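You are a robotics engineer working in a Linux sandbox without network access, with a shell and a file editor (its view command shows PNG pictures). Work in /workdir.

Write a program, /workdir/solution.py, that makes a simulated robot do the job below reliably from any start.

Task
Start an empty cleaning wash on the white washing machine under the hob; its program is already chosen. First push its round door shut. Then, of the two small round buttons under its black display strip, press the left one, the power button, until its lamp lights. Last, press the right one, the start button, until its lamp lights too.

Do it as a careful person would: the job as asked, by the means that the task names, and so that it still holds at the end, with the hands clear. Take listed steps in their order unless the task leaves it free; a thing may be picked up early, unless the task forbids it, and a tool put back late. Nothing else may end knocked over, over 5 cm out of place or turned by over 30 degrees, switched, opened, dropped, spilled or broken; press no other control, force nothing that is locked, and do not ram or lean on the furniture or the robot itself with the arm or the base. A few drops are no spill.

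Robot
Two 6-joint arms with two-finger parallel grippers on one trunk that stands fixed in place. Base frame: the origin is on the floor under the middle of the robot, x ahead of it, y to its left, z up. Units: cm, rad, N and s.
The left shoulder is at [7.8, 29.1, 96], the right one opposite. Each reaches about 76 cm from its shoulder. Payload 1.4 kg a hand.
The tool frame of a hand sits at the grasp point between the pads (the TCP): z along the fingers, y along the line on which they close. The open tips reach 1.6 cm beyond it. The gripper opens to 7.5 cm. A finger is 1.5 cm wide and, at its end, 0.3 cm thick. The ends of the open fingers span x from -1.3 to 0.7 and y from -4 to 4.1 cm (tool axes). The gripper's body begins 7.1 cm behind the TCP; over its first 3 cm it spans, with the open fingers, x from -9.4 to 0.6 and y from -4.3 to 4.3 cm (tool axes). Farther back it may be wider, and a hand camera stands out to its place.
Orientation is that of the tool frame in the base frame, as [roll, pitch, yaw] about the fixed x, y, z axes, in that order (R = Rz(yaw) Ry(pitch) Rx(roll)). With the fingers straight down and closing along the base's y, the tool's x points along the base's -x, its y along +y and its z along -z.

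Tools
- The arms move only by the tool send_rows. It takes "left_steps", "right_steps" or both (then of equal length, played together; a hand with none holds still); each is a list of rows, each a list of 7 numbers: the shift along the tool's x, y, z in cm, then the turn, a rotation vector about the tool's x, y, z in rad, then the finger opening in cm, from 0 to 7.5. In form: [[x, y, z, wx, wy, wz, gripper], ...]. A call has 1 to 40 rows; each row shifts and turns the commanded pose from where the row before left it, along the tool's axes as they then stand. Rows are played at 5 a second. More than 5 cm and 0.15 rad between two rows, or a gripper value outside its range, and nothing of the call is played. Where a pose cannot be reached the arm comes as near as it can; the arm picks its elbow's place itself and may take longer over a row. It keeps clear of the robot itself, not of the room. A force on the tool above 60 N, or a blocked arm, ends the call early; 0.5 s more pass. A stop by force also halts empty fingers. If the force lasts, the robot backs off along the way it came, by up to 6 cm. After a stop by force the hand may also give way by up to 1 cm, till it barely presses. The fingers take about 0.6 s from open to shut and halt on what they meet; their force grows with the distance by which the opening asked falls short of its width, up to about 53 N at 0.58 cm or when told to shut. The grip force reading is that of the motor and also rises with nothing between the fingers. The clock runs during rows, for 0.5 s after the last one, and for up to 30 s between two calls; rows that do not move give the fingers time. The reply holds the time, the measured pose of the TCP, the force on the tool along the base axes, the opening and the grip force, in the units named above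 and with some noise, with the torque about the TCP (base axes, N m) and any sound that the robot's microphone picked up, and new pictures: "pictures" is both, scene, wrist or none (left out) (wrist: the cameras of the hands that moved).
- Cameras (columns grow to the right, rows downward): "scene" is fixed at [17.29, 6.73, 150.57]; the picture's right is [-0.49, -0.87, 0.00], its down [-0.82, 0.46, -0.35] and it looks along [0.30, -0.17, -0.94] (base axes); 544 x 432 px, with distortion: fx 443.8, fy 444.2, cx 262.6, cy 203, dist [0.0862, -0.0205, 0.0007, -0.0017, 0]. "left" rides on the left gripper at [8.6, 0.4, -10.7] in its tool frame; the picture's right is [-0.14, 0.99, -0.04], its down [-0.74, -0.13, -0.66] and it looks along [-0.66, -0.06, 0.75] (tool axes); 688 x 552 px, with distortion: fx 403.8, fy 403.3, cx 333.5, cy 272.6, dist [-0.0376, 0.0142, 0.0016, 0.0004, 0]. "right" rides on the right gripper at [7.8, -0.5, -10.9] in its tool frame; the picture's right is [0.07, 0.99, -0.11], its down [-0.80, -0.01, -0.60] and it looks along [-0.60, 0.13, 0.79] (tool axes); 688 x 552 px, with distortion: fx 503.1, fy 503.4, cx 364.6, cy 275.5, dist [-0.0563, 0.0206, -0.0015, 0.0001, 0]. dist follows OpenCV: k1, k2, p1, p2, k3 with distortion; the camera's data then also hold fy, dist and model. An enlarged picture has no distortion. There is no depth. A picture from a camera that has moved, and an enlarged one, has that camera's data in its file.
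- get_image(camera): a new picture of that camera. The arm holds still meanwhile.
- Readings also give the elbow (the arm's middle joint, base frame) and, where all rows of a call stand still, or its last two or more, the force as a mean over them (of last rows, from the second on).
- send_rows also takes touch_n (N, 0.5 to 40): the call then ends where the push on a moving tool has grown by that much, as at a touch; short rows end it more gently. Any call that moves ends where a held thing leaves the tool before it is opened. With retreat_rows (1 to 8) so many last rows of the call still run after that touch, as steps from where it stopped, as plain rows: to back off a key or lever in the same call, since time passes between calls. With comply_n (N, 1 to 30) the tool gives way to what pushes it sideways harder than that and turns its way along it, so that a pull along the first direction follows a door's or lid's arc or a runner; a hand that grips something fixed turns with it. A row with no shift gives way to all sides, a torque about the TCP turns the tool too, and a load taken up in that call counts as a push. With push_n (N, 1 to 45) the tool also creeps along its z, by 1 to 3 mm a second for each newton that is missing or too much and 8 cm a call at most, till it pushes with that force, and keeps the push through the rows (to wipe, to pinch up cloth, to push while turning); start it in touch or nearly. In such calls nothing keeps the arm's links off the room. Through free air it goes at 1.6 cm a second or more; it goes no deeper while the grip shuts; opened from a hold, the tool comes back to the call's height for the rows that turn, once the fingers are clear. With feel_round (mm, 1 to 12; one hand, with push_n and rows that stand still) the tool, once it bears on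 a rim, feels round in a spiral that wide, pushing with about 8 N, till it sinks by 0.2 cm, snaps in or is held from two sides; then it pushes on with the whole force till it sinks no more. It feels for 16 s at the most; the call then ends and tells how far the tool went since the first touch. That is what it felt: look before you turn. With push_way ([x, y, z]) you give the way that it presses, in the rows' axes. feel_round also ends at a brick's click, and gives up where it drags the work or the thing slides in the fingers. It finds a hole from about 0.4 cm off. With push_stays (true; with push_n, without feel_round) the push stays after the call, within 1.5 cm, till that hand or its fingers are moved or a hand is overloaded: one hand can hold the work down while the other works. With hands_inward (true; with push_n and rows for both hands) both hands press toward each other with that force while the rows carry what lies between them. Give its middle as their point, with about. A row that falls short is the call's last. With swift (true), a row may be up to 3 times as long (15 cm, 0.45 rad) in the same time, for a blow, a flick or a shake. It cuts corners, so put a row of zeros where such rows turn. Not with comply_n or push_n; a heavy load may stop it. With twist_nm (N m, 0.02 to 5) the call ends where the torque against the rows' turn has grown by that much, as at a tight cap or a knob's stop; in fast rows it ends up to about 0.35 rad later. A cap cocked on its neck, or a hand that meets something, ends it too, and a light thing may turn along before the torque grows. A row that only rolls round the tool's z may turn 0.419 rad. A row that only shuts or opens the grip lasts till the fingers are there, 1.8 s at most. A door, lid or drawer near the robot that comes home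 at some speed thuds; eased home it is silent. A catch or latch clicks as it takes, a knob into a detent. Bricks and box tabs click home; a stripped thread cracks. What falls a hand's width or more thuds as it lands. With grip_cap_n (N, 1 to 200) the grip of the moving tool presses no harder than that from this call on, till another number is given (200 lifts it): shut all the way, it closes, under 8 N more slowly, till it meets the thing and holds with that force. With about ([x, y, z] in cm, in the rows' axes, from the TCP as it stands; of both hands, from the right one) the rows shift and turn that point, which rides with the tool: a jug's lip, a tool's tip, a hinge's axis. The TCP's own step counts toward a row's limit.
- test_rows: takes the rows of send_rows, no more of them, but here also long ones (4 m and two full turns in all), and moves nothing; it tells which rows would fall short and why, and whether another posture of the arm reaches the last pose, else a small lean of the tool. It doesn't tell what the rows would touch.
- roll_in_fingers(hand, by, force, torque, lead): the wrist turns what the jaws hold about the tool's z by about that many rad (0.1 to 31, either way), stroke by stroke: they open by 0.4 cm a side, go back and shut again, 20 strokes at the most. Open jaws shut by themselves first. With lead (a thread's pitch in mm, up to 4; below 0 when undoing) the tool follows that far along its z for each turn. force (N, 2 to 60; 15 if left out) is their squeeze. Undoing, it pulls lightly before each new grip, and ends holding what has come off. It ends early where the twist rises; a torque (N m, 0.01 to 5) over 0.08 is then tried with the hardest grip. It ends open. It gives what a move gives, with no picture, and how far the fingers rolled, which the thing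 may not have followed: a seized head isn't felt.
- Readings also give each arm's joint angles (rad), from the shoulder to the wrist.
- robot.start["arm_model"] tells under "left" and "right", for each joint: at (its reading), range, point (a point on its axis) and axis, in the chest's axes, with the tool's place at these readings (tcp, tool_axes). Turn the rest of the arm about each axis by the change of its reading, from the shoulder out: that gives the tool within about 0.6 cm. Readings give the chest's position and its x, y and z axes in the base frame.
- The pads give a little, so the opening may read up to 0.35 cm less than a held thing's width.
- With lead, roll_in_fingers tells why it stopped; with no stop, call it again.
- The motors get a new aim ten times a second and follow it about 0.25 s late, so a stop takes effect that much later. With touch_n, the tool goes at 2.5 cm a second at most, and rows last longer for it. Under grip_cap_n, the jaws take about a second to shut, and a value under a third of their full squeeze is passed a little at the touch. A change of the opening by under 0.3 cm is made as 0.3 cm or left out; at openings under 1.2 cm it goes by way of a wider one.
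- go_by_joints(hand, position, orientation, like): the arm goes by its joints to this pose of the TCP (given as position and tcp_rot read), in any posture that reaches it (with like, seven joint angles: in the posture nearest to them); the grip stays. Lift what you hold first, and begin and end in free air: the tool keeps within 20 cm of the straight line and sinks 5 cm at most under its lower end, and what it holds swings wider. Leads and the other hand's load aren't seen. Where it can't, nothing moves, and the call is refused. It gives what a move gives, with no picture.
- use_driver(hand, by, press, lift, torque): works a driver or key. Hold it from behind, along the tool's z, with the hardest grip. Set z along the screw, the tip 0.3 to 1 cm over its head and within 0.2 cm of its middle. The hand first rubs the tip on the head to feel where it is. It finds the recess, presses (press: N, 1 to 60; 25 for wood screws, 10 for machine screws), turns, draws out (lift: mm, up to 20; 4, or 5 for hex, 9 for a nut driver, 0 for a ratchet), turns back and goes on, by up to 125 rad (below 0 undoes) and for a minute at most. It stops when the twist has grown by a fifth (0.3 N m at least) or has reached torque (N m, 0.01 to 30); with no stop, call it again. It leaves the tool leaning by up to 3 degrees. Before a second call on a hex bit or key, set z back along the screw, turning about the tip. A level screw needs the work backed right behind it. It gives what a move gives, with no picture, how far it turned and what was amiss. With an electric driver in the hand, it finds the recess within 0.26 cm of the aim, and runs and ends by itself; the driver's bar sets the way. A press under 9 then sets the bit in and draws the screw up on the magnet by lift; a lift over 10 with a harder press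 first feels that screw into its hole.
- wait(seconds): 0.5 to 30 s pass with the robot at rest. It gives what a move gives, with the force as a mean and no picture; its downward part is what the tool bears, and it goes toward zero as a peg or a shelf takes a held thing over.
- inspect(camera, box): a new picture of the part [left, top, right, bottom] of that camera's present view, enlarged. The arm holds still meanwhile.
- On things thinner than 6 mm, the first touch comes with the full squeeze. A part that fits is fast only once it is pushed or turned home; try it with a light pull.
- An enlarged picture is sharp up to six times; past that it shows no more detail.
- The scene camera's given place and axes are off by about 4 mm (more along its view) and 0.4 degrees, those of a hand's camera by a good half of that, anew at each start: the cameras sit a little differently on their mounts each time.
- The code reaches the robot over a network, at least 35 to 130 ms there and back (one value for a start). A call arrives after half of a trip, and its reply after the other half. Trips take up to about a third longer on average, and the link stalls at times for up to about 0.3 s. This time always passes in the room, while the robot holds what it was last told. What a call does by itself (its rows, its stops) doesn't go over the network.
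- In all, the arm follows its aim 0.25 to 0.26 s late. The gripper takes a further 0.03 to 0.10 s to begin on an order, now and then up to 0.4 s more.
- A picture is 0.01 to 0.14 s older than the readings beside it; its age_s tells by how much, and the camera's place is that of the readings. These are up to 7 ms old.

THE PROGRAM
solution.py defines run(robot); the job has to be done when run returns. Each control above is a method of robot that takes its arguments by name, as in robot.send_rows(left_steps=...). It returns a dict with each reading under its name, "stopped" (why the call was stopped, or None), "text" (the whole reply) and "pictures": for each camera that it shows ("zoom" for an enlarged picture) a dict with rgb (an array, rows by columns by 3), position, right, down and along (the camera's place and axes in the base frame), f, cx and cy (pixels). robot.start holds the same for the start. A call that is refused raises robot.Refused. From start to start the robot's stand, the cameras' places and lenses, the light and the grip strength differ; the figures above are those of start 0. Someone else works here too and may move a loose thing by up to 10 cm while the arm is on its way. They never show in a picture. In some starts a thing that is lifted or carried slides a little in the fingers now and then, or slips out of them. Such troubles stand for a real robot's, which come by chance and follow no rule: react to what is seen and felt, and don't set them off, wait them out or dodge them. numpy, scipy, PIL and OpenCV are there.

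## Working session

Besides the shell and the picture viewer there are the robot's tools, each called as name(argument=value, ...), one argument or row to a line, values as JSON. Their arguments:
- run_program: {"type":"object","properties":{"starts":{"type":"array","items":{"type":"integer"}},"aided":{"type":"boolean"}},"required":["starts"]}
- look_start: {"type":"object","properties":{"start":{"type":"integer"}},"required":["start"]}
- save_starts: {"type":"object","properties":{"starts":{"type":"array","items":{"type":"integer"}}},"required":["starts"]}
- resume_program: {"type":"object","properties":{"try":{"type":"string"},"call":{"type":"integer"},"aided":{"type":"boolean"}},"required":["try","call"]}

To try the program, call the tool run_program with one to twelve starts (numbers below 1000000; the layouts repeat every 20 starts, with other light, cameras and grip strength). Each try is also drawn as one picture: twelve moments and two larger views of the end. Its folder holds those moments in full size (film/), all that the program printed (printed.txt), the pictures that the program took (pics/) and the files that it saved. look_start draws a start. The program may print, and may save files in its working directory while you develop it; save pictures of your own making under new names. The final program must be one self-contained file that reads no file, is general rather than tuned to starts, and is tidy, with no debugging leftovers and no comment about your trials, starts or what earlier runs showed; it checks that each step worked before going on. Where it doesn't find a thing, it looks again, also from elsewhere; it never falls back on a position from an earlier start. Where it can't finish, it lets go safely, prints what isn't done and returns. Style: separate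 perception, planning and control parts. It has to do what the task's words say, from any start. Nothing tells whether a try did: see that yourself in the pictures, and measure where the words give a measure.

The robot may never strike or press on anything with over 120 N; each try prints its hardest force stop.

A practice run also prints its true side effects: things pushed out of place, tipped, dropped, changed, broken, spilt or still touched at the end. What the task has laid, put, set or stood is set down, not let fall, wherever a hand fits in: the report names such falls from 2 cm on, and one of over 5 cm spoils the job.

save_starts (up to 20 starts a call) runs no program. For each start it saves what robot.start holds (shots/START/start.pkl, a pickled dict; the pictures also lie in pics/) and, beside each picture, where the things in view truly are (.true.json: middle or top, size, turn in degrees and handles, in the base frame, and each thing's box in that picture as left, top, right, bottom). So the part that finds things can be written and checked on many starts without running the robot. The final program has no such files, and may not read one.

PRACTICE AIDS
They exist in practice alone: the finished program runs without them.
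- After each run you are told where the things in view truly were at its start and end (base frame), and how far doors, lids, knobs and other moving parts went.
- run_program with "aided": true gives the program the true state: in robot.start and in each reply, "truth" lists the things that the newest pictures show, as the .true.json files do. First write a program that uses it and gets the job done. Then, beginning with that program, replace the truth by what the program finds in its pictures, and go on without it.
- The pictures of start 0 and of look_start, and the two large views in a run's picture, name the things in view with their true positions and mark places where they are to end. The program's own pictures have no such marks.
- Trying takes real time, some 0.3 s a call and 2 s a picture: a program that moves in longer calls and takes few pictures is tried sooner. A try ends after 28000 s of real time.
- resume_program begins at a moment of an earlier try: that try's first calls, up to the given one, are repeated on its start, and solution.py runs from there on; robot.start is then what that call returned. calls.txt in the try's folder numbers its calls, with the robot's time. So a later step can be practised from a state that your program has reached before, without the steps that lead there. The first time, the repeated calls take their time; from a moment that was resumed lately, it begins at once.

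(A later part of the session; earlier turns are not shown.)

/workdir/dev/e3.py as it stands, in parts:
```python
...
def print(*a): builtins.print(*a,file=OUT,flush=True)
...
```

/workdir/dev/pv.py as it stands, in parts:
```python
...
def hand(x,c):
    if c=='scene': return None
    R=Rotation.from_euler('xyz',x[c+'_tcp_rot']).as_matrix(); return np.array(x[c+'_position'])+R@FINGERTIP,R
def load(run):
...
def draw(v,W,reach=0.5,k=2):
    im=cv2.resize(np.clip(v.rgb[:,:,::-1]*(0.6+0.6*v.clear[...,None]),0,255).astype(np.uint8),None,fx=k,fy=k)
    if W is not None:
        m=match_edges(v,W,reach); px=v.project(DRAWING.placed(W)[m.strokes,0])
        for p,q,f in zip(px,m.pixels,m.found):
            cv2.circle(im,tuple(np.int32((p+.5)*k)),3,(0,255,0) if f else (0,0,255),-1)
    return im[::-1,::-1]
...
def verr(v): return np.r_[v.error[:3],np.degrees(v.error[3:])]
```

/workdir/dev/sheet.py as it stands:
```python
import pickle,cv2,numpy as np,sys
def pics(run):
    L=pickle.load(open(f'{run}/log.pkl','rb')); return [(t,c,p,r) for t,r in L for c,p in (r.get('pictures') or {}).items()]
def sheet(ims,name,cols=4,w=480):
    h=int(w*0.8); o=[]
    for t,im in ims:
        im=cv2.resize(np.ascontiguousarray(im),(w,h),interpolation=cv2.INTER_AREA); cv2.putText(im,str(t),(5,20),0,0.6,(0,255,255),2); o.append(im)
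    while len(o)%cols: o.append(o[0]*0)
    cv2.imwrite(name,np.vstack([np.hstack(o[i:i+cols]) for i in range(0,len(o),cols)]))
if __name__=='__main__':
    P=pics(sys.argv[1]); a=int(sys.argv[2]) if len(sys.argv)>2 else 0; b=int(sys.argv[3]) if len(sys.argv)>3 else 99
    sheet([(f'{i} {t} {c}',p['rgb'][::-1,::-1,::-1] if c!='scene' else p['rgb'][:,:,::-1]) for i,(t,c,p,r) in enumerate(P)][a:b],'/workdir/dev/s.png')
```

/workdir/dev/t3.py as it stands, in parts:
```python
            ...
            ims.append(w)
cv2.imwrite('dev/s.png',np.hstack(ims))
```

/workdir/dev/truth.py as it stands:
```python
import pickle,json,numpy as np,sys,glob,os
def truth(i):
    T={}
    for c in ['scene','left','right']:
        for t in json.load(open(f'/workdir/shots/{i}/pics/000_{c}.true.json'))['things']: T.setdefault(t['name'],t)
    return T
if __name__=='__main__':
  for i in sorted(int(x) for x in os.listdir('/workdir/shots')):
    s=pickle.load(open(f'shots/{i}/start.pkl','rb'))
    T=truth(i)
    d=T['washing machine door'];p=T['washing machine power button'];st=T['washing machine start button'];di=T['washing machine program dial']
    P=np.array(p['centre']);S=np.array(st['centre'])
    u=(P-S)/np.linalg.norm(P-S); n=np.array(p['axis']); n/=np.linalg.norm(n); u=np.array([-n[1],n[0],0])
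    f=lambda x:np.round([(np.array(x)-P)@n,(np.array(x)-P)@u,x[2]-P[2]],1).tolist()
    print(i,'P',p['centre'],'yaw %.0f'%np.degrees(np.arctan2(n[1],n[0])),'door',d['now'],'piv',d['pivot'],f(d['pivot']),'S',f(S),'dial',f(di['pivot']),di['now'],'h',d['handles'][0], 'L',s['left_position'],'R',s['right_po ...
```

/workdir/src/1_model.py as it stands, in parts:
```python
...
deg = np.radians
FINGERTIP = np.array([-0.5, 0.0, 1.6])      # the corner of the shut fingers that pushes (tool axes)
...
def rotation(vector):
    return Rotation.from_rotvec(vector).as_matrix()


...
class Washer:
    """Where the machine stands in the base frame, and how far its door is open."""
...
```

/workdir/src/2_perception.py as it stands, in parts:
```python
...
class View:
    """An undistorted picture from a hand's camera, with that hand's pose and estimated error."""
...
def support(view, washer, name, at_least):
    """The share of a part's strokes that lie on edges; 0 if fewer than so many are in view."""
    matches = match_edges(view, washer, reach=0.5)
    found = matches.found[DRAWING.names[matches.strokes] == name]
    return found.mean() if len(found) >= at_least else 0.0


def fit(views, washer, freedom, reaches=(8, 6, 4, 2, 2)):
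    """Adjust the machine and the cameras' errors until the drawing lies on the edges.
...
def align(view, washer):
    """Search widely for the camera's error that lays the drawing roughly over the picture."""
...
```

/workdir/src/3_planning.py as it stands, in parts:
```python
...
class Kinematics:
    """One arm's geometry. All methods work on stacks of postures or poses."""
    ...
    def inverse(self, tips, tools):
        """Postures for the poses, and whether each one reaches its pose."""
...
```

run_program(
  starts=[22,4,6,7,8,9],
  aided=true,
)

```text
start 22: the program ran to its end; ended at 201 s after 118 calls; force stops 0; side effects: none; picture: runs/014_start22/film.png
truly, at the start (base frame, cm): washing machine door middle [45.7, 20.3, 43.4], turned to 30.0 degrees (shut 0.0, open 130.0); washing machine power button middle [57.8, 2.8, 75.3], slid to -0.0 (shut 0.0, open 0.2); washing machine start button middle [57.8, -7.7, 75.3], slid to -0.0 (shut 0.0, open 0.2); washing machine program dial middle [56.9, 18.3, 76.9], turned to 90.0 degrees (shut 0.0, open 315.0); seaside fridge magnet middle [65.1, -27.7, 65.2], turned -90.0 degrees; washing machine soap drawer middle [66.0, 36.4, 76.2], slid to 0.0 (shut 0.0, open 20.0)
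truly, at the end (base frame, cm): washing machine door middle [57.7, 17.6, 43.4], turned to 0.0 degrees (shut 0.0, open 130.0); washing machine power button middle [57.8, 2.8, 75.3], slid to -0.0 (shut 0.0, open 0.2); washing machine start button middle [57.8, -7.7, 75.3], slid to -0.0 (shut 0.0, open 0.2); washing machine program dial middle [56.9, 18.3, 76.9], turned to 90.0 degrees (shut 0.0, open 315.0)
truly, parts that move: washing machine door turns from 0 (shut) to 130 (open) degrees: 30 at the start, -0 to 30 on the way, 0 at the end; washing machine power button slides from 0 (shut) to 2 (open) mm: -0 at the start, -0 to 1 on the way, -0 at the end; washing machine start button slides from 0 (shut) to 2 (open) mm: -0 at the start, -0 to 1 on the way, -0 at the end; washing machine program dial turns from 0 (shut) to 315 (open) degrees: 90 at the start, 90 to 90 on the way, 90 at the end; washing machine soap drawer slides from 0 (shut) to 200 (open) mm: 0 at the start, 0 to 0 on the way, 0 at the end; washing machine drum turns from 0 (shut) to 120 (open) degrees: 0 at the start, 0 to 0 on the way, 0 at the end; microwave door turns from 0 (shut) to 95 (open) degrees: 0 at the start, 0 to 0 on the way, 0 at the end
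The door is shut, the power lamp is lit and the display is counting down.

start 4: the program ran to its end; ended at 165 s after 96 calls; force stops 0; side effects: none; picture: runs/014_start4/film.png
truly, at the start (base frame, cm): washing machine door middle [56.3, 7.8, 44.1], turned to 30.0 degrees (shut 0.0, open 130.0); washing machine power button middle [55.0, -13.4, 76.0], slid to -0.0 (shut 0.0, open 0.2); washing machine start button middle [48.5, -21.7, 76.0], slid to -0.0 (shut 0.0, open 0.2); quilted pot grip middle [60.6, -29.7, 92.8]; microwave door middle [47.4, -52.0, 105.4], turned to 0.0 degrees (shut 0.0, open 95.0); seaside fridge magnet middle [41.9, -42.0, 65.9], turned -128.0 degrees; gas hob front left knob middle [68.8, -24.3, 92.9], turned to 0.0 degrees (shut 0.0, open 160.0); washing machine program dial middle [63.9, -0.8, 77.6], turned to 90.0 degrees (shut 0.0, open 315.0)
truly, at the end (base frame, cm): washing machine door middle [64.1, -1.8, 44.1], turned to 0.0 degrees (shut 0.0, open 130.0); washing machine power button middle [55.0, -13.4, 76.0], slid to -0.0 (shut 0.0, open 0.2); washing machine start button middle [48.5, -21.7, 76.0], slid to -0.0 (shut 0.0, open 0.2); microwave door middle [47.4, -52.0, 105.4], turned to 0.0 degrees (shut 0.0, open 95.0); quilted pot grip middle [60.6, -29.7, 92.8]; gas hob front left knob middle [68.8, -24.3, 92.9], turned to 0.0 degrees (shut 0.0, open 160.0)
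truly, parts that move: washing machine door turns from 0 (shut) to 130 (open) degrees: 30 at the start, -0 to 30 on the way, 0 at the end; washing machine power button slides from 0 (shut) to 2 (open) mm: -0 at the start, -0 to 1.2 on the way, -0 at the end; washing machine start button slides from 0 (shut) to 2 (open) mm: -0 at the start, -0 to 1.5 on the way, -0 at the end; microwave door turns from 0 (shut) to 95 (open) degrees: 0 at the start, 0 to 0 on the way, 0 at the end; gas hob front left knob turns from 0 (shut) to 160 (open) degrees: 0 at the start, 0 to 0 on the way, 0 at the end; washing machine program dial turns from 0 (shut) to 315 (open) degrees: 90 at the start, 90 to 90 on the way, 90 at the end; microwave power dial turns from 0 (shut) to 180 (open) degrees: 180 at the start, 180 to 180 on the way, 180 at the end; microwave timer dial turns from 0 (shut) to 240 (open) degrees: 0 at the start, 0 to 0 on the way, 0 at the end
The door is shut, the power lamp is lit and the display is counting down.

start 6: the program ran to its end; ended at 166 s after 101 calls; force stops 0; side effects: none; picture: runs/014_start6/film.png
truly, at the start (base frame, cm): washing machine door middle [62.9, 4.2, 43.3], turned to 30.0 degrees (shut 0.0, open 130.0); washing machine power button middle [59.1, -16.7, 75.1], slid to -0.0 (shut 0.0, open 0.2); washing machine start button middle [51.7, -24.1, 75.1], slid to -0.0 (shut 0.0, open 0.2); quilted pot grip middle [62.7, -33.5, 92.0]; seaside fridge magnet middle [42.7, -43.4, 65.1], turned -135.0 degrees; washing machine program dial middle [69.5, -5.1, 76.7], turned to 90.0 degrees (shut 0.0, open 315.0)
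truly, at the end (base frame, cm): washing machine door middle [69.5, -6.2, 43.3], turned to 0.0 degrees (shut 0.0, open 130.0); washing machine power button middle [59.1, -16.7, 75.1], slid to -0.0 (shut 0.0, open 0.2); washing machine start button middle [51.7, -24.1, 75.1], slid to -0.0 (shut 0.0, open 0.2); microwave door middle [47.0, -54.1, 104.6], turned to 0.0 degrees (shut 0.0, open 95.0); quilted pot grip middle [62.7, -33.5, 92.0]; microwave power dial middle [30.8, -68.1, 109.8], turned to 180.0 degrees (shut 0.0, open 180.0); gas hob front left knob middle [71.6, -29.1, 92.1], turned to 0.0 degrees (shut 0.0, open 160.0)
truly, parts that move: washing machine door turns from 0 (shut) to 130 (open) degrees: 30 at the start, -0 to 30 on the way, 0 at the end; washing machine power button slides from 0 (shut) to 2 (open) mm: -0 at the start, -0 to 1.9 on the way, -0 at the end; washing machine start button slides from 0 (shut) to 2 (open) mm: -0 at the start, -0 to 2 on the way, -0 at the end; washing machine program dial turns from 0 (shut) to 315 (open) degrees: 90 at the start, 90 to 90 on the way, 90 at the end; microwave door turns from 0 (shut) to 95 (open) degrees: 0 at the start, 0 to 0 on the way, 0 at the end; microwave power dial turns from 0 (shut) to 180 (open) degrees: 180 at the start, 180 to 180 on the way, 180 at the end; microwave timer dial turns from 0 (shut) to 240 (open) degrees: 0 at the start, 0 to 0 on the way, 0 at the end; washing machine soap drawer slides from 0 (shut) to 200 (open) mm: 0 at the start, 0 to 0 on the way, 0 at the end
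The door is shut, the power lamp is lit and the display is counting down.

start 7: the program ran to its end; ended at 168 s after 96 calls; force stops 0; side effects: none; picture: runs/014_start7/film.png
truly, at the start (base frame, cm): washing machine door middle [57.0, 5.2, 44.6], turned to 30.0 degrees (shut 0.0, open 130.0); washing machine power button middle [52.8, -15.6, 76.5], slid to -0.0 (shut 0.0, open 0.2); washing machine start button middle [45.2, -22.9, 76.5], slid to -0.0 (shut 0.0, open 0.2); quilted pot grip middle [56.1, -32.5, 93.3]; microwave door middle [40.0, -52.8, 105.9], turned to 0.0 degrees (shut 0.0, open 95.0); gas hob front left knob middle [65.0, -28.3, 93.4], turned to 0.0 degrees (shut 0.0, open 160.0); seaside fridge magnet middle [35.9, -42.1, 66.4], turned -136.0 degrees; washing machine program dial middle [63.4, -4.3, 78.1], turned to 90.0 degrees (shut 0.0, open 315.0)
truly, at the end (base frame, cm): washing machine door middle [63.4, -5.4, 44.6], turned to 0.0 degrees (shut 0.0, open 130.0); washing machine power button middle [52.8, -15.6, 76.5], slid to -0.0 (shut 0.0, open 0.2); washing machine start button middle [45.2, -22.9, 76.5], slid to -0.0 (shut 0.0, open 0.2); microwave door middle [40.0, -52.8, 105.9], turned to 0.0 degrees (shut 0.0, open 95.0); quilted pot grip middle [56.1, -32.5, 93.3]; gas hob front left knob middle [65.0, -28.3, 93.4], turned to 0.0 degrees (shut 0.0, open 160.0); microwave power dial middle [23.5, -66.5, 111.1], turned to 180.0 degrees (shut 0.0, open 180.0); seaside fridge magnet middle [35.9, -42.1, 66.4], turned -136.0 degrees
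truly, parts that move: washing machine door turns from 0 (shut) to 130 (open) degrees: 30 at the start, -0 to 30 on the way, 0 at the end; washing machine power button slides from 0 (shut) to 2 (open) mm: -0 at the start, -0 to 1 on the way, -0 at the end; washing machine start button slides from 0 (shut) to 2 (open) mm: -0 at the start, -0 to 1.7 on the way, -0 at the end; microwave door turns from 0 (shut) to 95 (open) degrees: 0 at the start, 0 to 0 on the way, 0 at the end; gas hob front left knob turns from 0 (shut) to 160 (open) degrees: 0 at the start, 0 to 0 on the way, 0 at the end; washing machine program dial turns from 0 (shut) to 315 (open) degrees: 90 at the start, 90 to 90 on the way, 90 at the end; washing machine soap drawer slides from 0 (shut) to 200 (open) mm: 0 at the start, 0 to 0 on the way, 0 at the end; microwave power dial turns from 0 (shut) to 180 (open) degrees: 180 at the start, 180 to 180 on the way, 180 at the end
The door is shut, the power lamp is lit and the display is counting down.

start 8: the program ran to its end; ended at 162 s after 98 calls; force stops 0; side effects: none; picture: runs/014_start8/film.png
truly, at the start (base frame, cm): washing machine door middle [58.7, -1.0, 43.3], turned to 30.0 degrees (shut 0.0, open 130.0); washing machine power button middle [55.2, -22.0, 75.2], slid to -0.0 (shut 0.0, open 0.2); washing machine start button middle [47.9, -29.5, 75.2], slid to -0.0 (shut 0.0, open 0.2); quilted pot grip middle [59.1, -38.7, 92.0]; seaside fridge magnet middle [39.3, -49.0, 65.1], turned -134.0 degrees; microwave door middle [43.7, -59.6, 104.6], turned to 0.0 degrees (shut 0.0, open 95.0); gas hob front left knob middle [67.9, -34.2, 92.1], turned to 0.0 degrees (shut 0.0, open 160.0); washing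 machine program dial middle [65.4, -10.2, 76.8], turned to 90.0 degrees (shut 0.0, open 315.0); microwave timer dial middle [27.7, -73.8, 99.8], turned to 0.0 degrees (shut 0.0, open 240.0); owl fridge magnet middle [20.9, -67.4, 67.1], turned -134.0 degrees; gas hob back left knob middle [76.5, -42.5, 92.1], turned to 0.0 degrees (shut 0.0, open 160.0); purple fridge magnet middle [32.3, -56.2, 51.1], turned -134.0 degrees
truly, at the end (base frame, cm): washing machine door middle [65.5, -11.3, 43.3], turned to 0.0 degrees (shut 0.0, open 130.0); washing machine power button middle [55.2, -22.0, 75.2], slid to -0.0 (shut 0.0, open 0.2); washing machine start button middle [47.9, -29.5, 75.2], slid to -0.0 (shut 0.0, open 0.2); quilted pot grip middle [59.1, -38.7, 92.0]; microwave door middle [43.7, -59.6, 104.6], turned to 0.0 degrees (shut 0.0, open 95.0); gas hob front left knob middle [67.9, -34.2, 92.1], turned to 0.0 degrees (shut 0.0, open 160.0)
truly, parts that move: washing machine door turns from 0 (shut) to 130 (open) degrees: 30 at the start, -0 to 30 on the way, 0 at the end; washing machine power button slides from 0 (shut) to 2 (open) mm: -0 at the start, -0 to 1.7 on the way, -0 at the end; washing machine start button slides from 0 (shut) to 2 (open) mm: -0 at the start, -0 to 2 on the way, -0 at the end; microwave door turns from 0 (shut) to 95 (open) degrees: 0 at the start, 0 to 0 on the way, 0 at the end; gas hob front left knob turns from 0 (shut) to 160 (open) degrees: 0 at the start, 0 to 0 on the way, 0 at the end; washing machine program dial turns from 0 (shut) to 315 (open) degrees: 90 at the start, 90 to 90 on the way, 90 at the end; microwave timer dial turns from 0 (shut) to 240 (open) degrees: 0 at the start, 0 to 0 on the way, 0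 at the end; gas hob back left knob turns from 0 (shut) to 160 (open) degrees: 0 at the start, 0 to 0 on the way, 0 at the end
The door is shut, the power lamp is lit and the display is counting down.

start 9: the program ran to its end; ended at 167 s after 102 calls; force stops 0; side effects: none; picture: runs/014_start9/film.png
truly, at the start (base frame, cm): washing machine door middle [61.1, 0.7, 44.2], turned to 30.0 degrees (shut 0.0, open 130.0); washing machine power button middle [57.7, -20.3, 76.0], slid to -0.0 (shut 0.0, open 0.2); washing machine start button middle [50.4, -27.8, 76.0], slid to -0.0 (shut 0.0, open 0.2); quilted pot grip middle [61.6, -37.0, 92.9]; seaside fridge magnet middle [41.8, -47.3, 66.0], turned -134.0 degrees; washing machine program dial middle [67.9, -8.5, 77.6], turned to 90.0 degrees (shut 0.0, open 315.0); owl fridge magnet middle [23.5, -65.8, 68.0], turned -134.0 degrees
truly, at the end (base frame, cm): washing machine door middle [67.9, -9.6, 44.2], turned to 0.0 degrees (shut 0.0, open 130.0); washing machine power button middle [57.7, -20.3, 76.0], slid to -0.0 (shut 0.0, open 0.2); washing machine start button middle [50.4, -27.8, 76.0], slid to -0.0 (shut 0.0, open 0.2); microwave door middle [46.2, -57.9, 105.5], turned to 0.0 degrees (shut 0.0, open 95.0); quilted pot grip middle [61.6, -37.0, 92.9]; gas hob front left knob middle [70.4, -32.5, 93.0], turned to 0.0 degrees (shut 0.0, open 160.0)
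truly, parts that move: washing machine door turns from 0 (shut) to 130 (open) degrees: 30 at the start, -0 to 30 on the way, 0 at the end; washing machine power button slides from 0 (shut) to 2 (open) mm: -0 at the start, -0 to 1.2 on the way, -0 at the end; washing machine start button slides from 0 (shut) to 2 (open) mm: -0 at the start, -0 to 2 on the way, -0 at the end; washing machine program dial turns from 0 (shut) to 315 (open) degrees: 90 at the start, 90 to 90 on the way, 90 at the end; microwave door turns from 0 (shut) to 95 (open) degrees: 0 at the start, 0 to 0 on the way, 0 at the end; gas hob front left knob turns from 0 (shut) to 160 (open) degrees: 0 at the start, 0 to 0 on the way, 0 at the end; washing machine soap drawer slides from 0 (shut) to 200 (open) mm: 0 at the start, 0 to 0 on the way, 0 at the end; washing machine drum turns from 0 (shut) to 120 (open) degrees: 0 at the start, 0 to 0 on the way, 0 at the end
The door is shut, the power lamp is lit and the display is counting down.
```

```bash
cd /workdir && cat > dev/lag.py <<'E'
from pv import *
def trace(run):
    L=pickle.load(open(f'{run}/log.pkl','rb')); st=L[0][1]
    K={s:Kinematics(st,s) for s in('left','right')}; aim={s:(np.array(st[s+'_position']),hand(st,s)[1]) for s in K}; out=[]
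    for t,r in L[1:]:
        for s in K:
            rows=r.get('kw',{}).get(s+'_steps')
            if rows:
                p,R=aim[s]
                for w in rows: p=p+R@w[:3]; R=R@rotation(w[3:6])
                aim[s]=p,R; h=hand(r,s)
                q=K[s].inverse(np.array([p+R@FINGERTIP,h[0]]),np.array([R,h[1]]))[0]
                out.append((t,s,r['time'],np.array(r[s+'_joint angles']),q[0]-q[1],r))
    return out
if __name__=='__main__':
  for run in sys.argv[1:]:
    prev={}; print(run)
    for t,s,T,q,lag,r in trace(run):
        if s in prev and t.startswith(('press_button_p','_touch')) and 105<T<135: print('%-18s %-5s %5.1f'%(t,s,T),'dq',np.int32((q-prev[s])*1000)[[0,1,3,4,5,6]],'lag',np.int32(lag*1000)[[0,1,3,4,5,6]])
        prev[s]=q
E
PYTHONDONTWRITEBYTECODE=1 python3 dev/lag.py runs/014_start{4,6,7,8}
```

```text
runs/014_start4
press_button_power right 108.3 dq [-335 -341   12   87   32  434] lag [ -8 -11  14   1   0   5]
press_button_power left  114.4 dq [  202  1319   401 -2872    64  -187] lag [ 4 15  2 -8 -3 -2]
press_button_power left  116.3 dq [ 25 -24  -4  50  12   0] lag [  2 -18  -3   9   5   0]
press_button_power left  118.1 dq [ -7 -26 -70  97  -2   0] lag [  0 -15  -7   9   4   0]
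press_button_power left  119.8 dq [ -2   0 -68  49  -2   0] lag [  0   3 -11  14   1  -1]
_touch             left  120.8 dq [  0   0 -20  10  -2  -2] lag [-1 12 -5 12  0 -1]
_touch             left  121.8 dq [ -2   8 -14   6   0   0] lag [-1 12 -6 12 -1 -1]
_touch             left  122.8 dq [  0   6 -16   8   0   0] lag [-1 15 -9 12  0 -1]
_touch             left  123.8 dq [ 0  6 -5  0  0  0] lag [ -2  20 -18  15  -2  -1]
press_button_power left  127.6 dq [  -7   36  194 -225   -2    2] lag [-3  6 10 -2 -8 -2]
runs/014_start6
press_button_power right 106.3 dq [-407 -175 -146  108    5  178] lag [  0 -10  -4   3   4  10]
press_button_power left  113.8 dq [  233  1380   111 -2553  -109   -42] lag [  3  14   6 -14  -5   0]
press_button_power left  115.5 dq [ 17   2 -44  40   8   1] lag [ 3 11 -5  4  2  0]
press_button_power left  116.8 dq [  0  28 -94  64   0   0] lag [  2  15 -10   5   2   0]
press_button_power left  118.3 dq [ -1  28 -72  44  -1  -1] lag [ 2 14 -6  4  2  0]
_touch             left  119.2 dq [ -2   8 -17   9   0   0] lag [ 3 15 -9  4  3  0]
_touch             left  120.2 dq [  2   6 -16  10   0   0] lag [  3  15 -10   7   3   0]
_touch             left  121.2 dq [  0  10 -18  10   0   0] lag [  3  15 -11   6   3   0]
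_touch             left  122.2 dq [  1   4 -21  14   1   0] lag [ 3 15 -8  3  1  0]
_touch             left  123.1 dq [  0   6 -12   7   0   1] lag [  3  16 -13   9   3   0]
press_button_power left  126.5 dq [ -10  -60  298 -202   -5   -1] lag [ -3 -18   7 -14  -7   0]
runs/014_start7
press_button_power right 109.2 dq [-340 -433   99    8    0  371] lag [-14  -2   6  -2  -7  -5]
press_button_power left  115.2 dq [  295  1105   318 -2574   -46    41] lag [  7   7   8 -10   2   1]
press_button_power left  117.7 dq [   3   82 -159   67    0    0] lag [ 2  8 -4 11  1  1]
press_button_power left  119.2 dq [  0  32 -84  49   2   0] lag [ 0  8 -7 16 -1  0]
press_button_power left  120.8 dq [ -3  25 -64  39  -2   0] lag [-1  7 -6 17 -6  0]
_touch             left  121.8 dq [  0   4 -18  15   0   0] lag [-2  5 -1 12 -8  0]
_touch             left  122.9 dq [  0   2 -10   8   0   0] lag [-2  7 -2 13 -9  0]
_touch             left  123.9 dq [  0   7 -11   4   0   0] lag [-1  7 -9 20 -6  0]
_touch             left  125.0 dq [  0   2 -10   5   0   0] lag [ -1   8 -14  24  -5   0]
press_button_power left  129.1 dq [   3 -123  356 -197    0    0] lag [  3 -26  10   0   0   0]
runs/014_start8
press_button_power left  110.2 dq [  305  1529   -23 -2560    98    75] lag [  1  11  -5 -11   0   2]
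press_button_power left  112.2 dq [  8  -6 -70  86   0   0] lag [  3 -11  -5   4  11   3]
press_button_power left  113.8 dq [  0  -3 -78  73  -2   0] lag [  2   0 -15   9   8   3]
press_button_power left  115.2 dq [ -1  21 -82  37   0   0] lag [ 0 17 -7 12  7  3]
_touch             left  116.2 dq [  0  18 -23  16   0   0] lag [ 0 13 -8  3  8  3]
_touch             left  117.2 dq [ -2   7 -18   6  -1   0] lag [ 0 16 -9  7  4  3]
_touch             left  118.2 dq [ -2  14 -20   5   0   0] lag [ 1 15 -9 11  5  3]
press_button_power left  121.8 dq [   2  -33  283 -224    3    0] lag [ -4  -6   5 -11  -1   2]
```

```bash
cd /workdir && for s in 4 6 7 8 9; do echo == $s; grep -B1 -E "click" runs/014_start$s/out.txt | cut -c1-120; grep -E "locate_hand" runs/014_start$s/out.txt; done
```

```text
== 4
_bear_down right 84.4 [ -5.41  -1.18 -22.73] F [-23.   0.   6.]   [1.6, -0.0, -0.0]
_bear_down right 86.1 [ -4.44  -1.33 -22.71] F [-20.   3.   2.] click  [0.2, -0.0, -0.0]
--
_touch left 122.8 [-1.49 -1.11  4.67] F [-6.  0.  5.]   [-0.0, 0.01, -0.0]
_touch left 123.8 [-1.35 -1.1   4.65] F [-12.   2.   6.] click  [-0.0, 0.12, -0.0]
--
_touch left 145.6 [ -1.57 -11.83   4.7 ] F [-8.  2.  5.]   [-0.0, -0.0, -0.0]
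_touch left 146.5 [ -1.39 -11.81   4.68] F [-12.   3.   6.] click  [0.0, -0.0, 0.15]
* locate_hand swing_door True [ 0.7   0.13 -1.27  1.2   3.57  0.22] 1.0
* locate_hand latch_door True [-0.13 -0.76  1.09  1.46 -2.1   0.13] 1.0
* locate_hand press_button_power True [ 1.61 -0.14 -2.68  6.12  2.39  2.51] 1.0
* locate_hand press_button_power True [ 1.44  0.25 -2.99  7.11  2.51  1.44] 1.0
* locate_hand power_is_on True [ 1.54  0.4  -2.56  8.37  3.27  1.02] 1.0
* locate_hand press_button_start True [ 1.92  0.28 -2.7   7.98  2.58  2.34] 1.0
* locate_hand press_button_start True [ 1.79  0.25 -2.93  8.11  2.49  2.19] 1.0
* locate_hand wash_is_running True [ 1.32  0.22 -2.5   8.59  3.49  0.93] 1.0
== 6
_bear_down right 82.8 [ -5.17  -1.06 -22.51] F [-23.  -1.   6.]   [1.7, -0.0, -0.0]
_bear_down right 84.4 [ -4.36  -1.14 -22.47] F [-23.   1.   3.] click  [0.6, -0.0, -0.0]
--
_touch left 122.2 [-1.45 -0.18  2.01] F [-7. -1.  4.]   [-0.0, 0.02, -0.0]
_touch left 123.1 [-1.26 -0.17  2.02] F [-8. -0.  4.] click  [-0.0, 0.19, -0.0]
--
_touch left 144.2 [ -1.23 -10.81   2.06] F [-6.  0.  3.]   [-0.0, -0.0, 0.03]
_touch left 145.2 [ -1.05 -10.83   2.04] F [-11.   1.   5.] click  [0.0, -0.0, 0.2]
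* locate_hand swing_door True [ 0.91 -0.84 -0.53 -0.15  5.08 -0.04] 1.0
* locate_hand latch_door True [-0.23 -0.84  0.93  0.46 -1.42 -1.62] 1.0
* locate_hand press_button_power True [ 0.78 -0.37 -1.62  1.47  3.78 -0.21] 1.0
* locate_hand press_button_power True [ 0.71 -0.48 -1.68  1.55  3.75 -0.26] 1.0
* locate_hand power_is_on True [ 0.42 -0.49 -1.5   2.02  4.31  0.49] 1.0
* locate_hand press_button_start True [ 0.72 -0.25 -1.73  1.95  3.3  -0.12] 1.0
* locate_hand press_button_start True [ 0.74 -0.35 -1.81  2.06  3.24 -0.16] 1.0
* locate_hand wash_is_running True [ 0.44 -0.34 -1.58  2.52  3.49 -1.16] 1.0
== 7
_bear_down right 85.0 [ -5.26  -1.96 -21.42] F [-17.   1.   1.]   [1.7, -0.0, -0.0]
_bear_down right 86.8 [ -4.27  -2.1  -21.47] F [-17.   3.   0.] click  [0.3, -0.0, -0.0]
--
_touch left 123.9 [-0.16  0.78 -0.37] F [-3. -0.  2.]   [-0.0, -0.0, -0.0]
_touch left 125.0 [-0.01  0.78 -0.39] F [-8. -0.  4.] click  [-0.0, 0.1, -0.0]
--
_touch left 147.4 [ 0.24 -9.42 -0.2 ] F [-9.  1.  5.]   [-0.0, -0.0, 0.06]
_touch left 148.4 [ 0.37 -9.41 -0.21] F [-11.   2.   6.] click  [0.0, -0.0, 0.17]
* locate_hand swing_door True [-0.28  0.2   0.19  0.19 -0.84  0.14] 1.0
* locate_hand latch_door True [ 0.33 -0.29 -0.31 -0.48  0.5  -0.38] 1.0
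* locate_hand press_button_power True [-0.99  0.11  0.64 -1.87 -0.59  0.01] 1.0
* locate_hand press_button_power True [-1.11  0.04  0.62 -1.54 -0.32 -0.11] 1.0
* locate_hand power_is_on True [-1.14  0.17  0.74 -1.22  0.24  0.85] 1.0
* locate_hand press_button_start True [-1.19  0.15  0.56 -2.15 -0.04  0.27] 1.0
* locate_hand press_button_start True [-1.46 -0.02  0.56 -1.8   0.35  0.16] 1.0
* locate_hand wash_is_running True [-1.29  0.16  0.64 -1.34  0.19 -0.48] 1.0
== 8
_bear_down right 80.0 [ -5.1   -2.63 -22.98] F [-24.   1.   3.]   [1.6, -0.0, -0.0]
_bear_down right 81.4 [ -4.04  -2.75 -22.98] F [-25.   2.   3.] click  [0.2, -0.0, -0.0]
--
_touch left 117.2 [-1.43 -0.6   3.86] F [-5.  0.  4.]   [-0.0, -0.0, -0.0]
_touch left 118.2 [-1.17 -0.55  3.72] F [-12.   0.   7.] click  [-0.0, 0.17, -0.0]
--
_touch left 139.7 [ -1.32 -11.26   2.7 ] F [-7.  2.  3.]   [-0.0, -0.0, 0.05]
_touch left 140.7 [ -1.16 -11.28   2.71] F [-9.  2.  4.] click  [0.0, -0.0, 0.2]
* locate_hand swing_door True [ 0.8  -0.17 -0.78 -2.57  7.28  6.77] 0.84
* locate_hand latch_door True [  0.41   0.64   1.38 -11.98  -5.32  -5.43] 0.76
* locate_hand press_button_power True [ 0.94 -0.04 -2.39  5.39  2.29 -0.68] 1.0
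* locate_hand press_button_power True [ 0.92 -0.06 -2.55  5.7   2.26 -0.99] 1.0
* locate_hand power_is_on True [ 0.8   0.04 -2.16  6.42  3.09 -0.69] 1.0
* locate_hand press_button_start True [ 1.06 -0.02 -2.4   6.3   1.79 -0.7 ] 1.0
* locate_hand press_button_start True [ 1.13 -0.06 -2.46  6.6   1.86 -0.91] 1.0
* locate_hand wash_is_running True [ 1.08 -0.06 -2.19  6.94  2.   -1.04] 1.0
== 9
_bear_down right 81.9 [ -6.08  -2.5  -21.52] F [-26.   1.   6.]   [1.6, -0.0, -0.0]
_bear_down right 83.6 [ -5.06  -2.68 -21.53] F [-24.   3.   4.] click  [0.2, -0.0, -0.0]
--
_touch left 121.6 [-0.56 -1.18  2.04] F [-7.  0.  4.]   [-0.0, -0.0, -0.0]
_touch left 122.6 [-0.41 -1.13  2.04] F [-11.  -0.   5.] click  [-0.0, 0.12, -0.0]
--
_touch left 145.6 [ -0.51 -11.67   2.15] F [-8.  1.  3.]   [-0.0, -0.0, 0.01]
_touch left 146.5 [ -0.3  -11.68   2.08] F [-21.   4.   9.] click  [0.0, -0.0, 0.2]
* locate_hand swing_door True [ 0.21  0.34 -0.27  0.17  3.48 -1.1 ] 1.0
* locate_hand latch_door True [ 0.74 -0.54 -0.34 -1.19  2.23  0.07] 1.0
* locate_hand press_button_power True [ 0.79  0.75 -1.57  2.64  2.99 -0.92] 1.0
* locate_hand press_button_power True [ 0.84  0.77 -1.73  3.    3.04 -1.16] 1.0
* locate_hand power_is_on True [ 0.5   0.58 -1.54  2.25  2.8  -1.84] 1.0
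* locate_hand press_button_start True [ 0.92  0.65 -1.68  2.97  2.94 -0.12] 1.0
* locate_hand press_button_start True [ 1.01  0.6  -1.84  3.18  2.95 -0.45] 1.0
* locate_hand wash_is_running True [ 0.43  0.44 -1.48  2.97  3.09 -0.48] 1.0
```

```bash
cd /workdir && cat > dev/t6.py <<'E'
from pv import *
import re
def replay(run):
    D=[d for d in load(run) if d[1]!='scene']; g=None; S=[]; out=[]
    ws=[l for l in open(run+'/out.txt') if l.startswith('* measure_washer')]; k=0
    for t,c,p,h,T in D:
        if t=='survey':
            k+=1
            if k%2==0:
                l=ws[k//2-1]
                if 'None' not in l:
                    n=[float(x) for x in re.findall(r'-?\d+\.\d*',l)[:6]]; g=Washer(np.array(n[:3]),deg(n[3]),deg(n[4]),n[5])
        elif g is not None: out.append((t,c,p,h,g,T))
    return out
if __name__=='__main__':
  ims=[]
  for run in sys.argv[1:]:
    for t,c,p,h,W,T in replay(run):
        if t in('swing_door','latch_door'):
            v=View(p,*h); align(v,W); e0=verr(v); W2=fit([v],W,[0,0,0,0,deg(2),0]); print(run,t,e0,verr(v),support(v,W2,'ring',12),np.degrees(W2.door-W.door))
            ims.append((run[-7:]+t,draw(v,W2)))
  sheet(ims,'dev/s.png',cols=3,w=640)
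E
PYTHONDONTWRITEBYTECODE=1 python3 dev/t6.py runs/014_start{8,22,9} 
```

```text
runs/014_start8 swing_door [ 0.8  -1.07 -0.84 -2.48  6.16  6.24] [ 0.78 -0.1  -0.78 -2.4   7.22  6.74] 0.9473684210526315 2.000866660115694
runs/014_start8 latch_door [  0.     0.36   0.87 -13.3   -5.89  -4.13] [ -0.12   0.5    1.03 -12.38  -5.58  -3.73] 1.0 2.3377194118307747
runs/014_start22 swing_door [ 1.45 -0.03 -0.11 -4.16 -7.72 -0.25] [ 0.59 -0.32  0.27 -0.02 -2.37  0.69] 1.0 0.8485014712032849
runs/014_start22 latch_door [-0.42 -1.28  0.87 -0.59 -0.81  0.35] [-0.14 -1.13  0.91 -0.58 -1.07 -0.42] 0.0 0.011120955564693693
runs/014_start22 latch_door [-0.31 -1.26  0.85 -0.49 -1.17 -0.03] [-0.19 -1.17  0.93 -0.58 -1.02 -0.5 ] 1.0 0.167584381331366
runs/014_start9 swing_door [-0.82 -0.04 -0.77 -0.74  1.53  1.33] [ 0.23  0.36 -0.27  0.17  3.48 -1.14] 1.0 0.16022214843958757
runs/014_start9 latch_door [ 0.59 -0.56 -0.35 -0.88  2.74 -0.17] [ 0.75 -0.55 -0.34 -1.21  2.22  0.06] 1.0 0.7484119647358589
```

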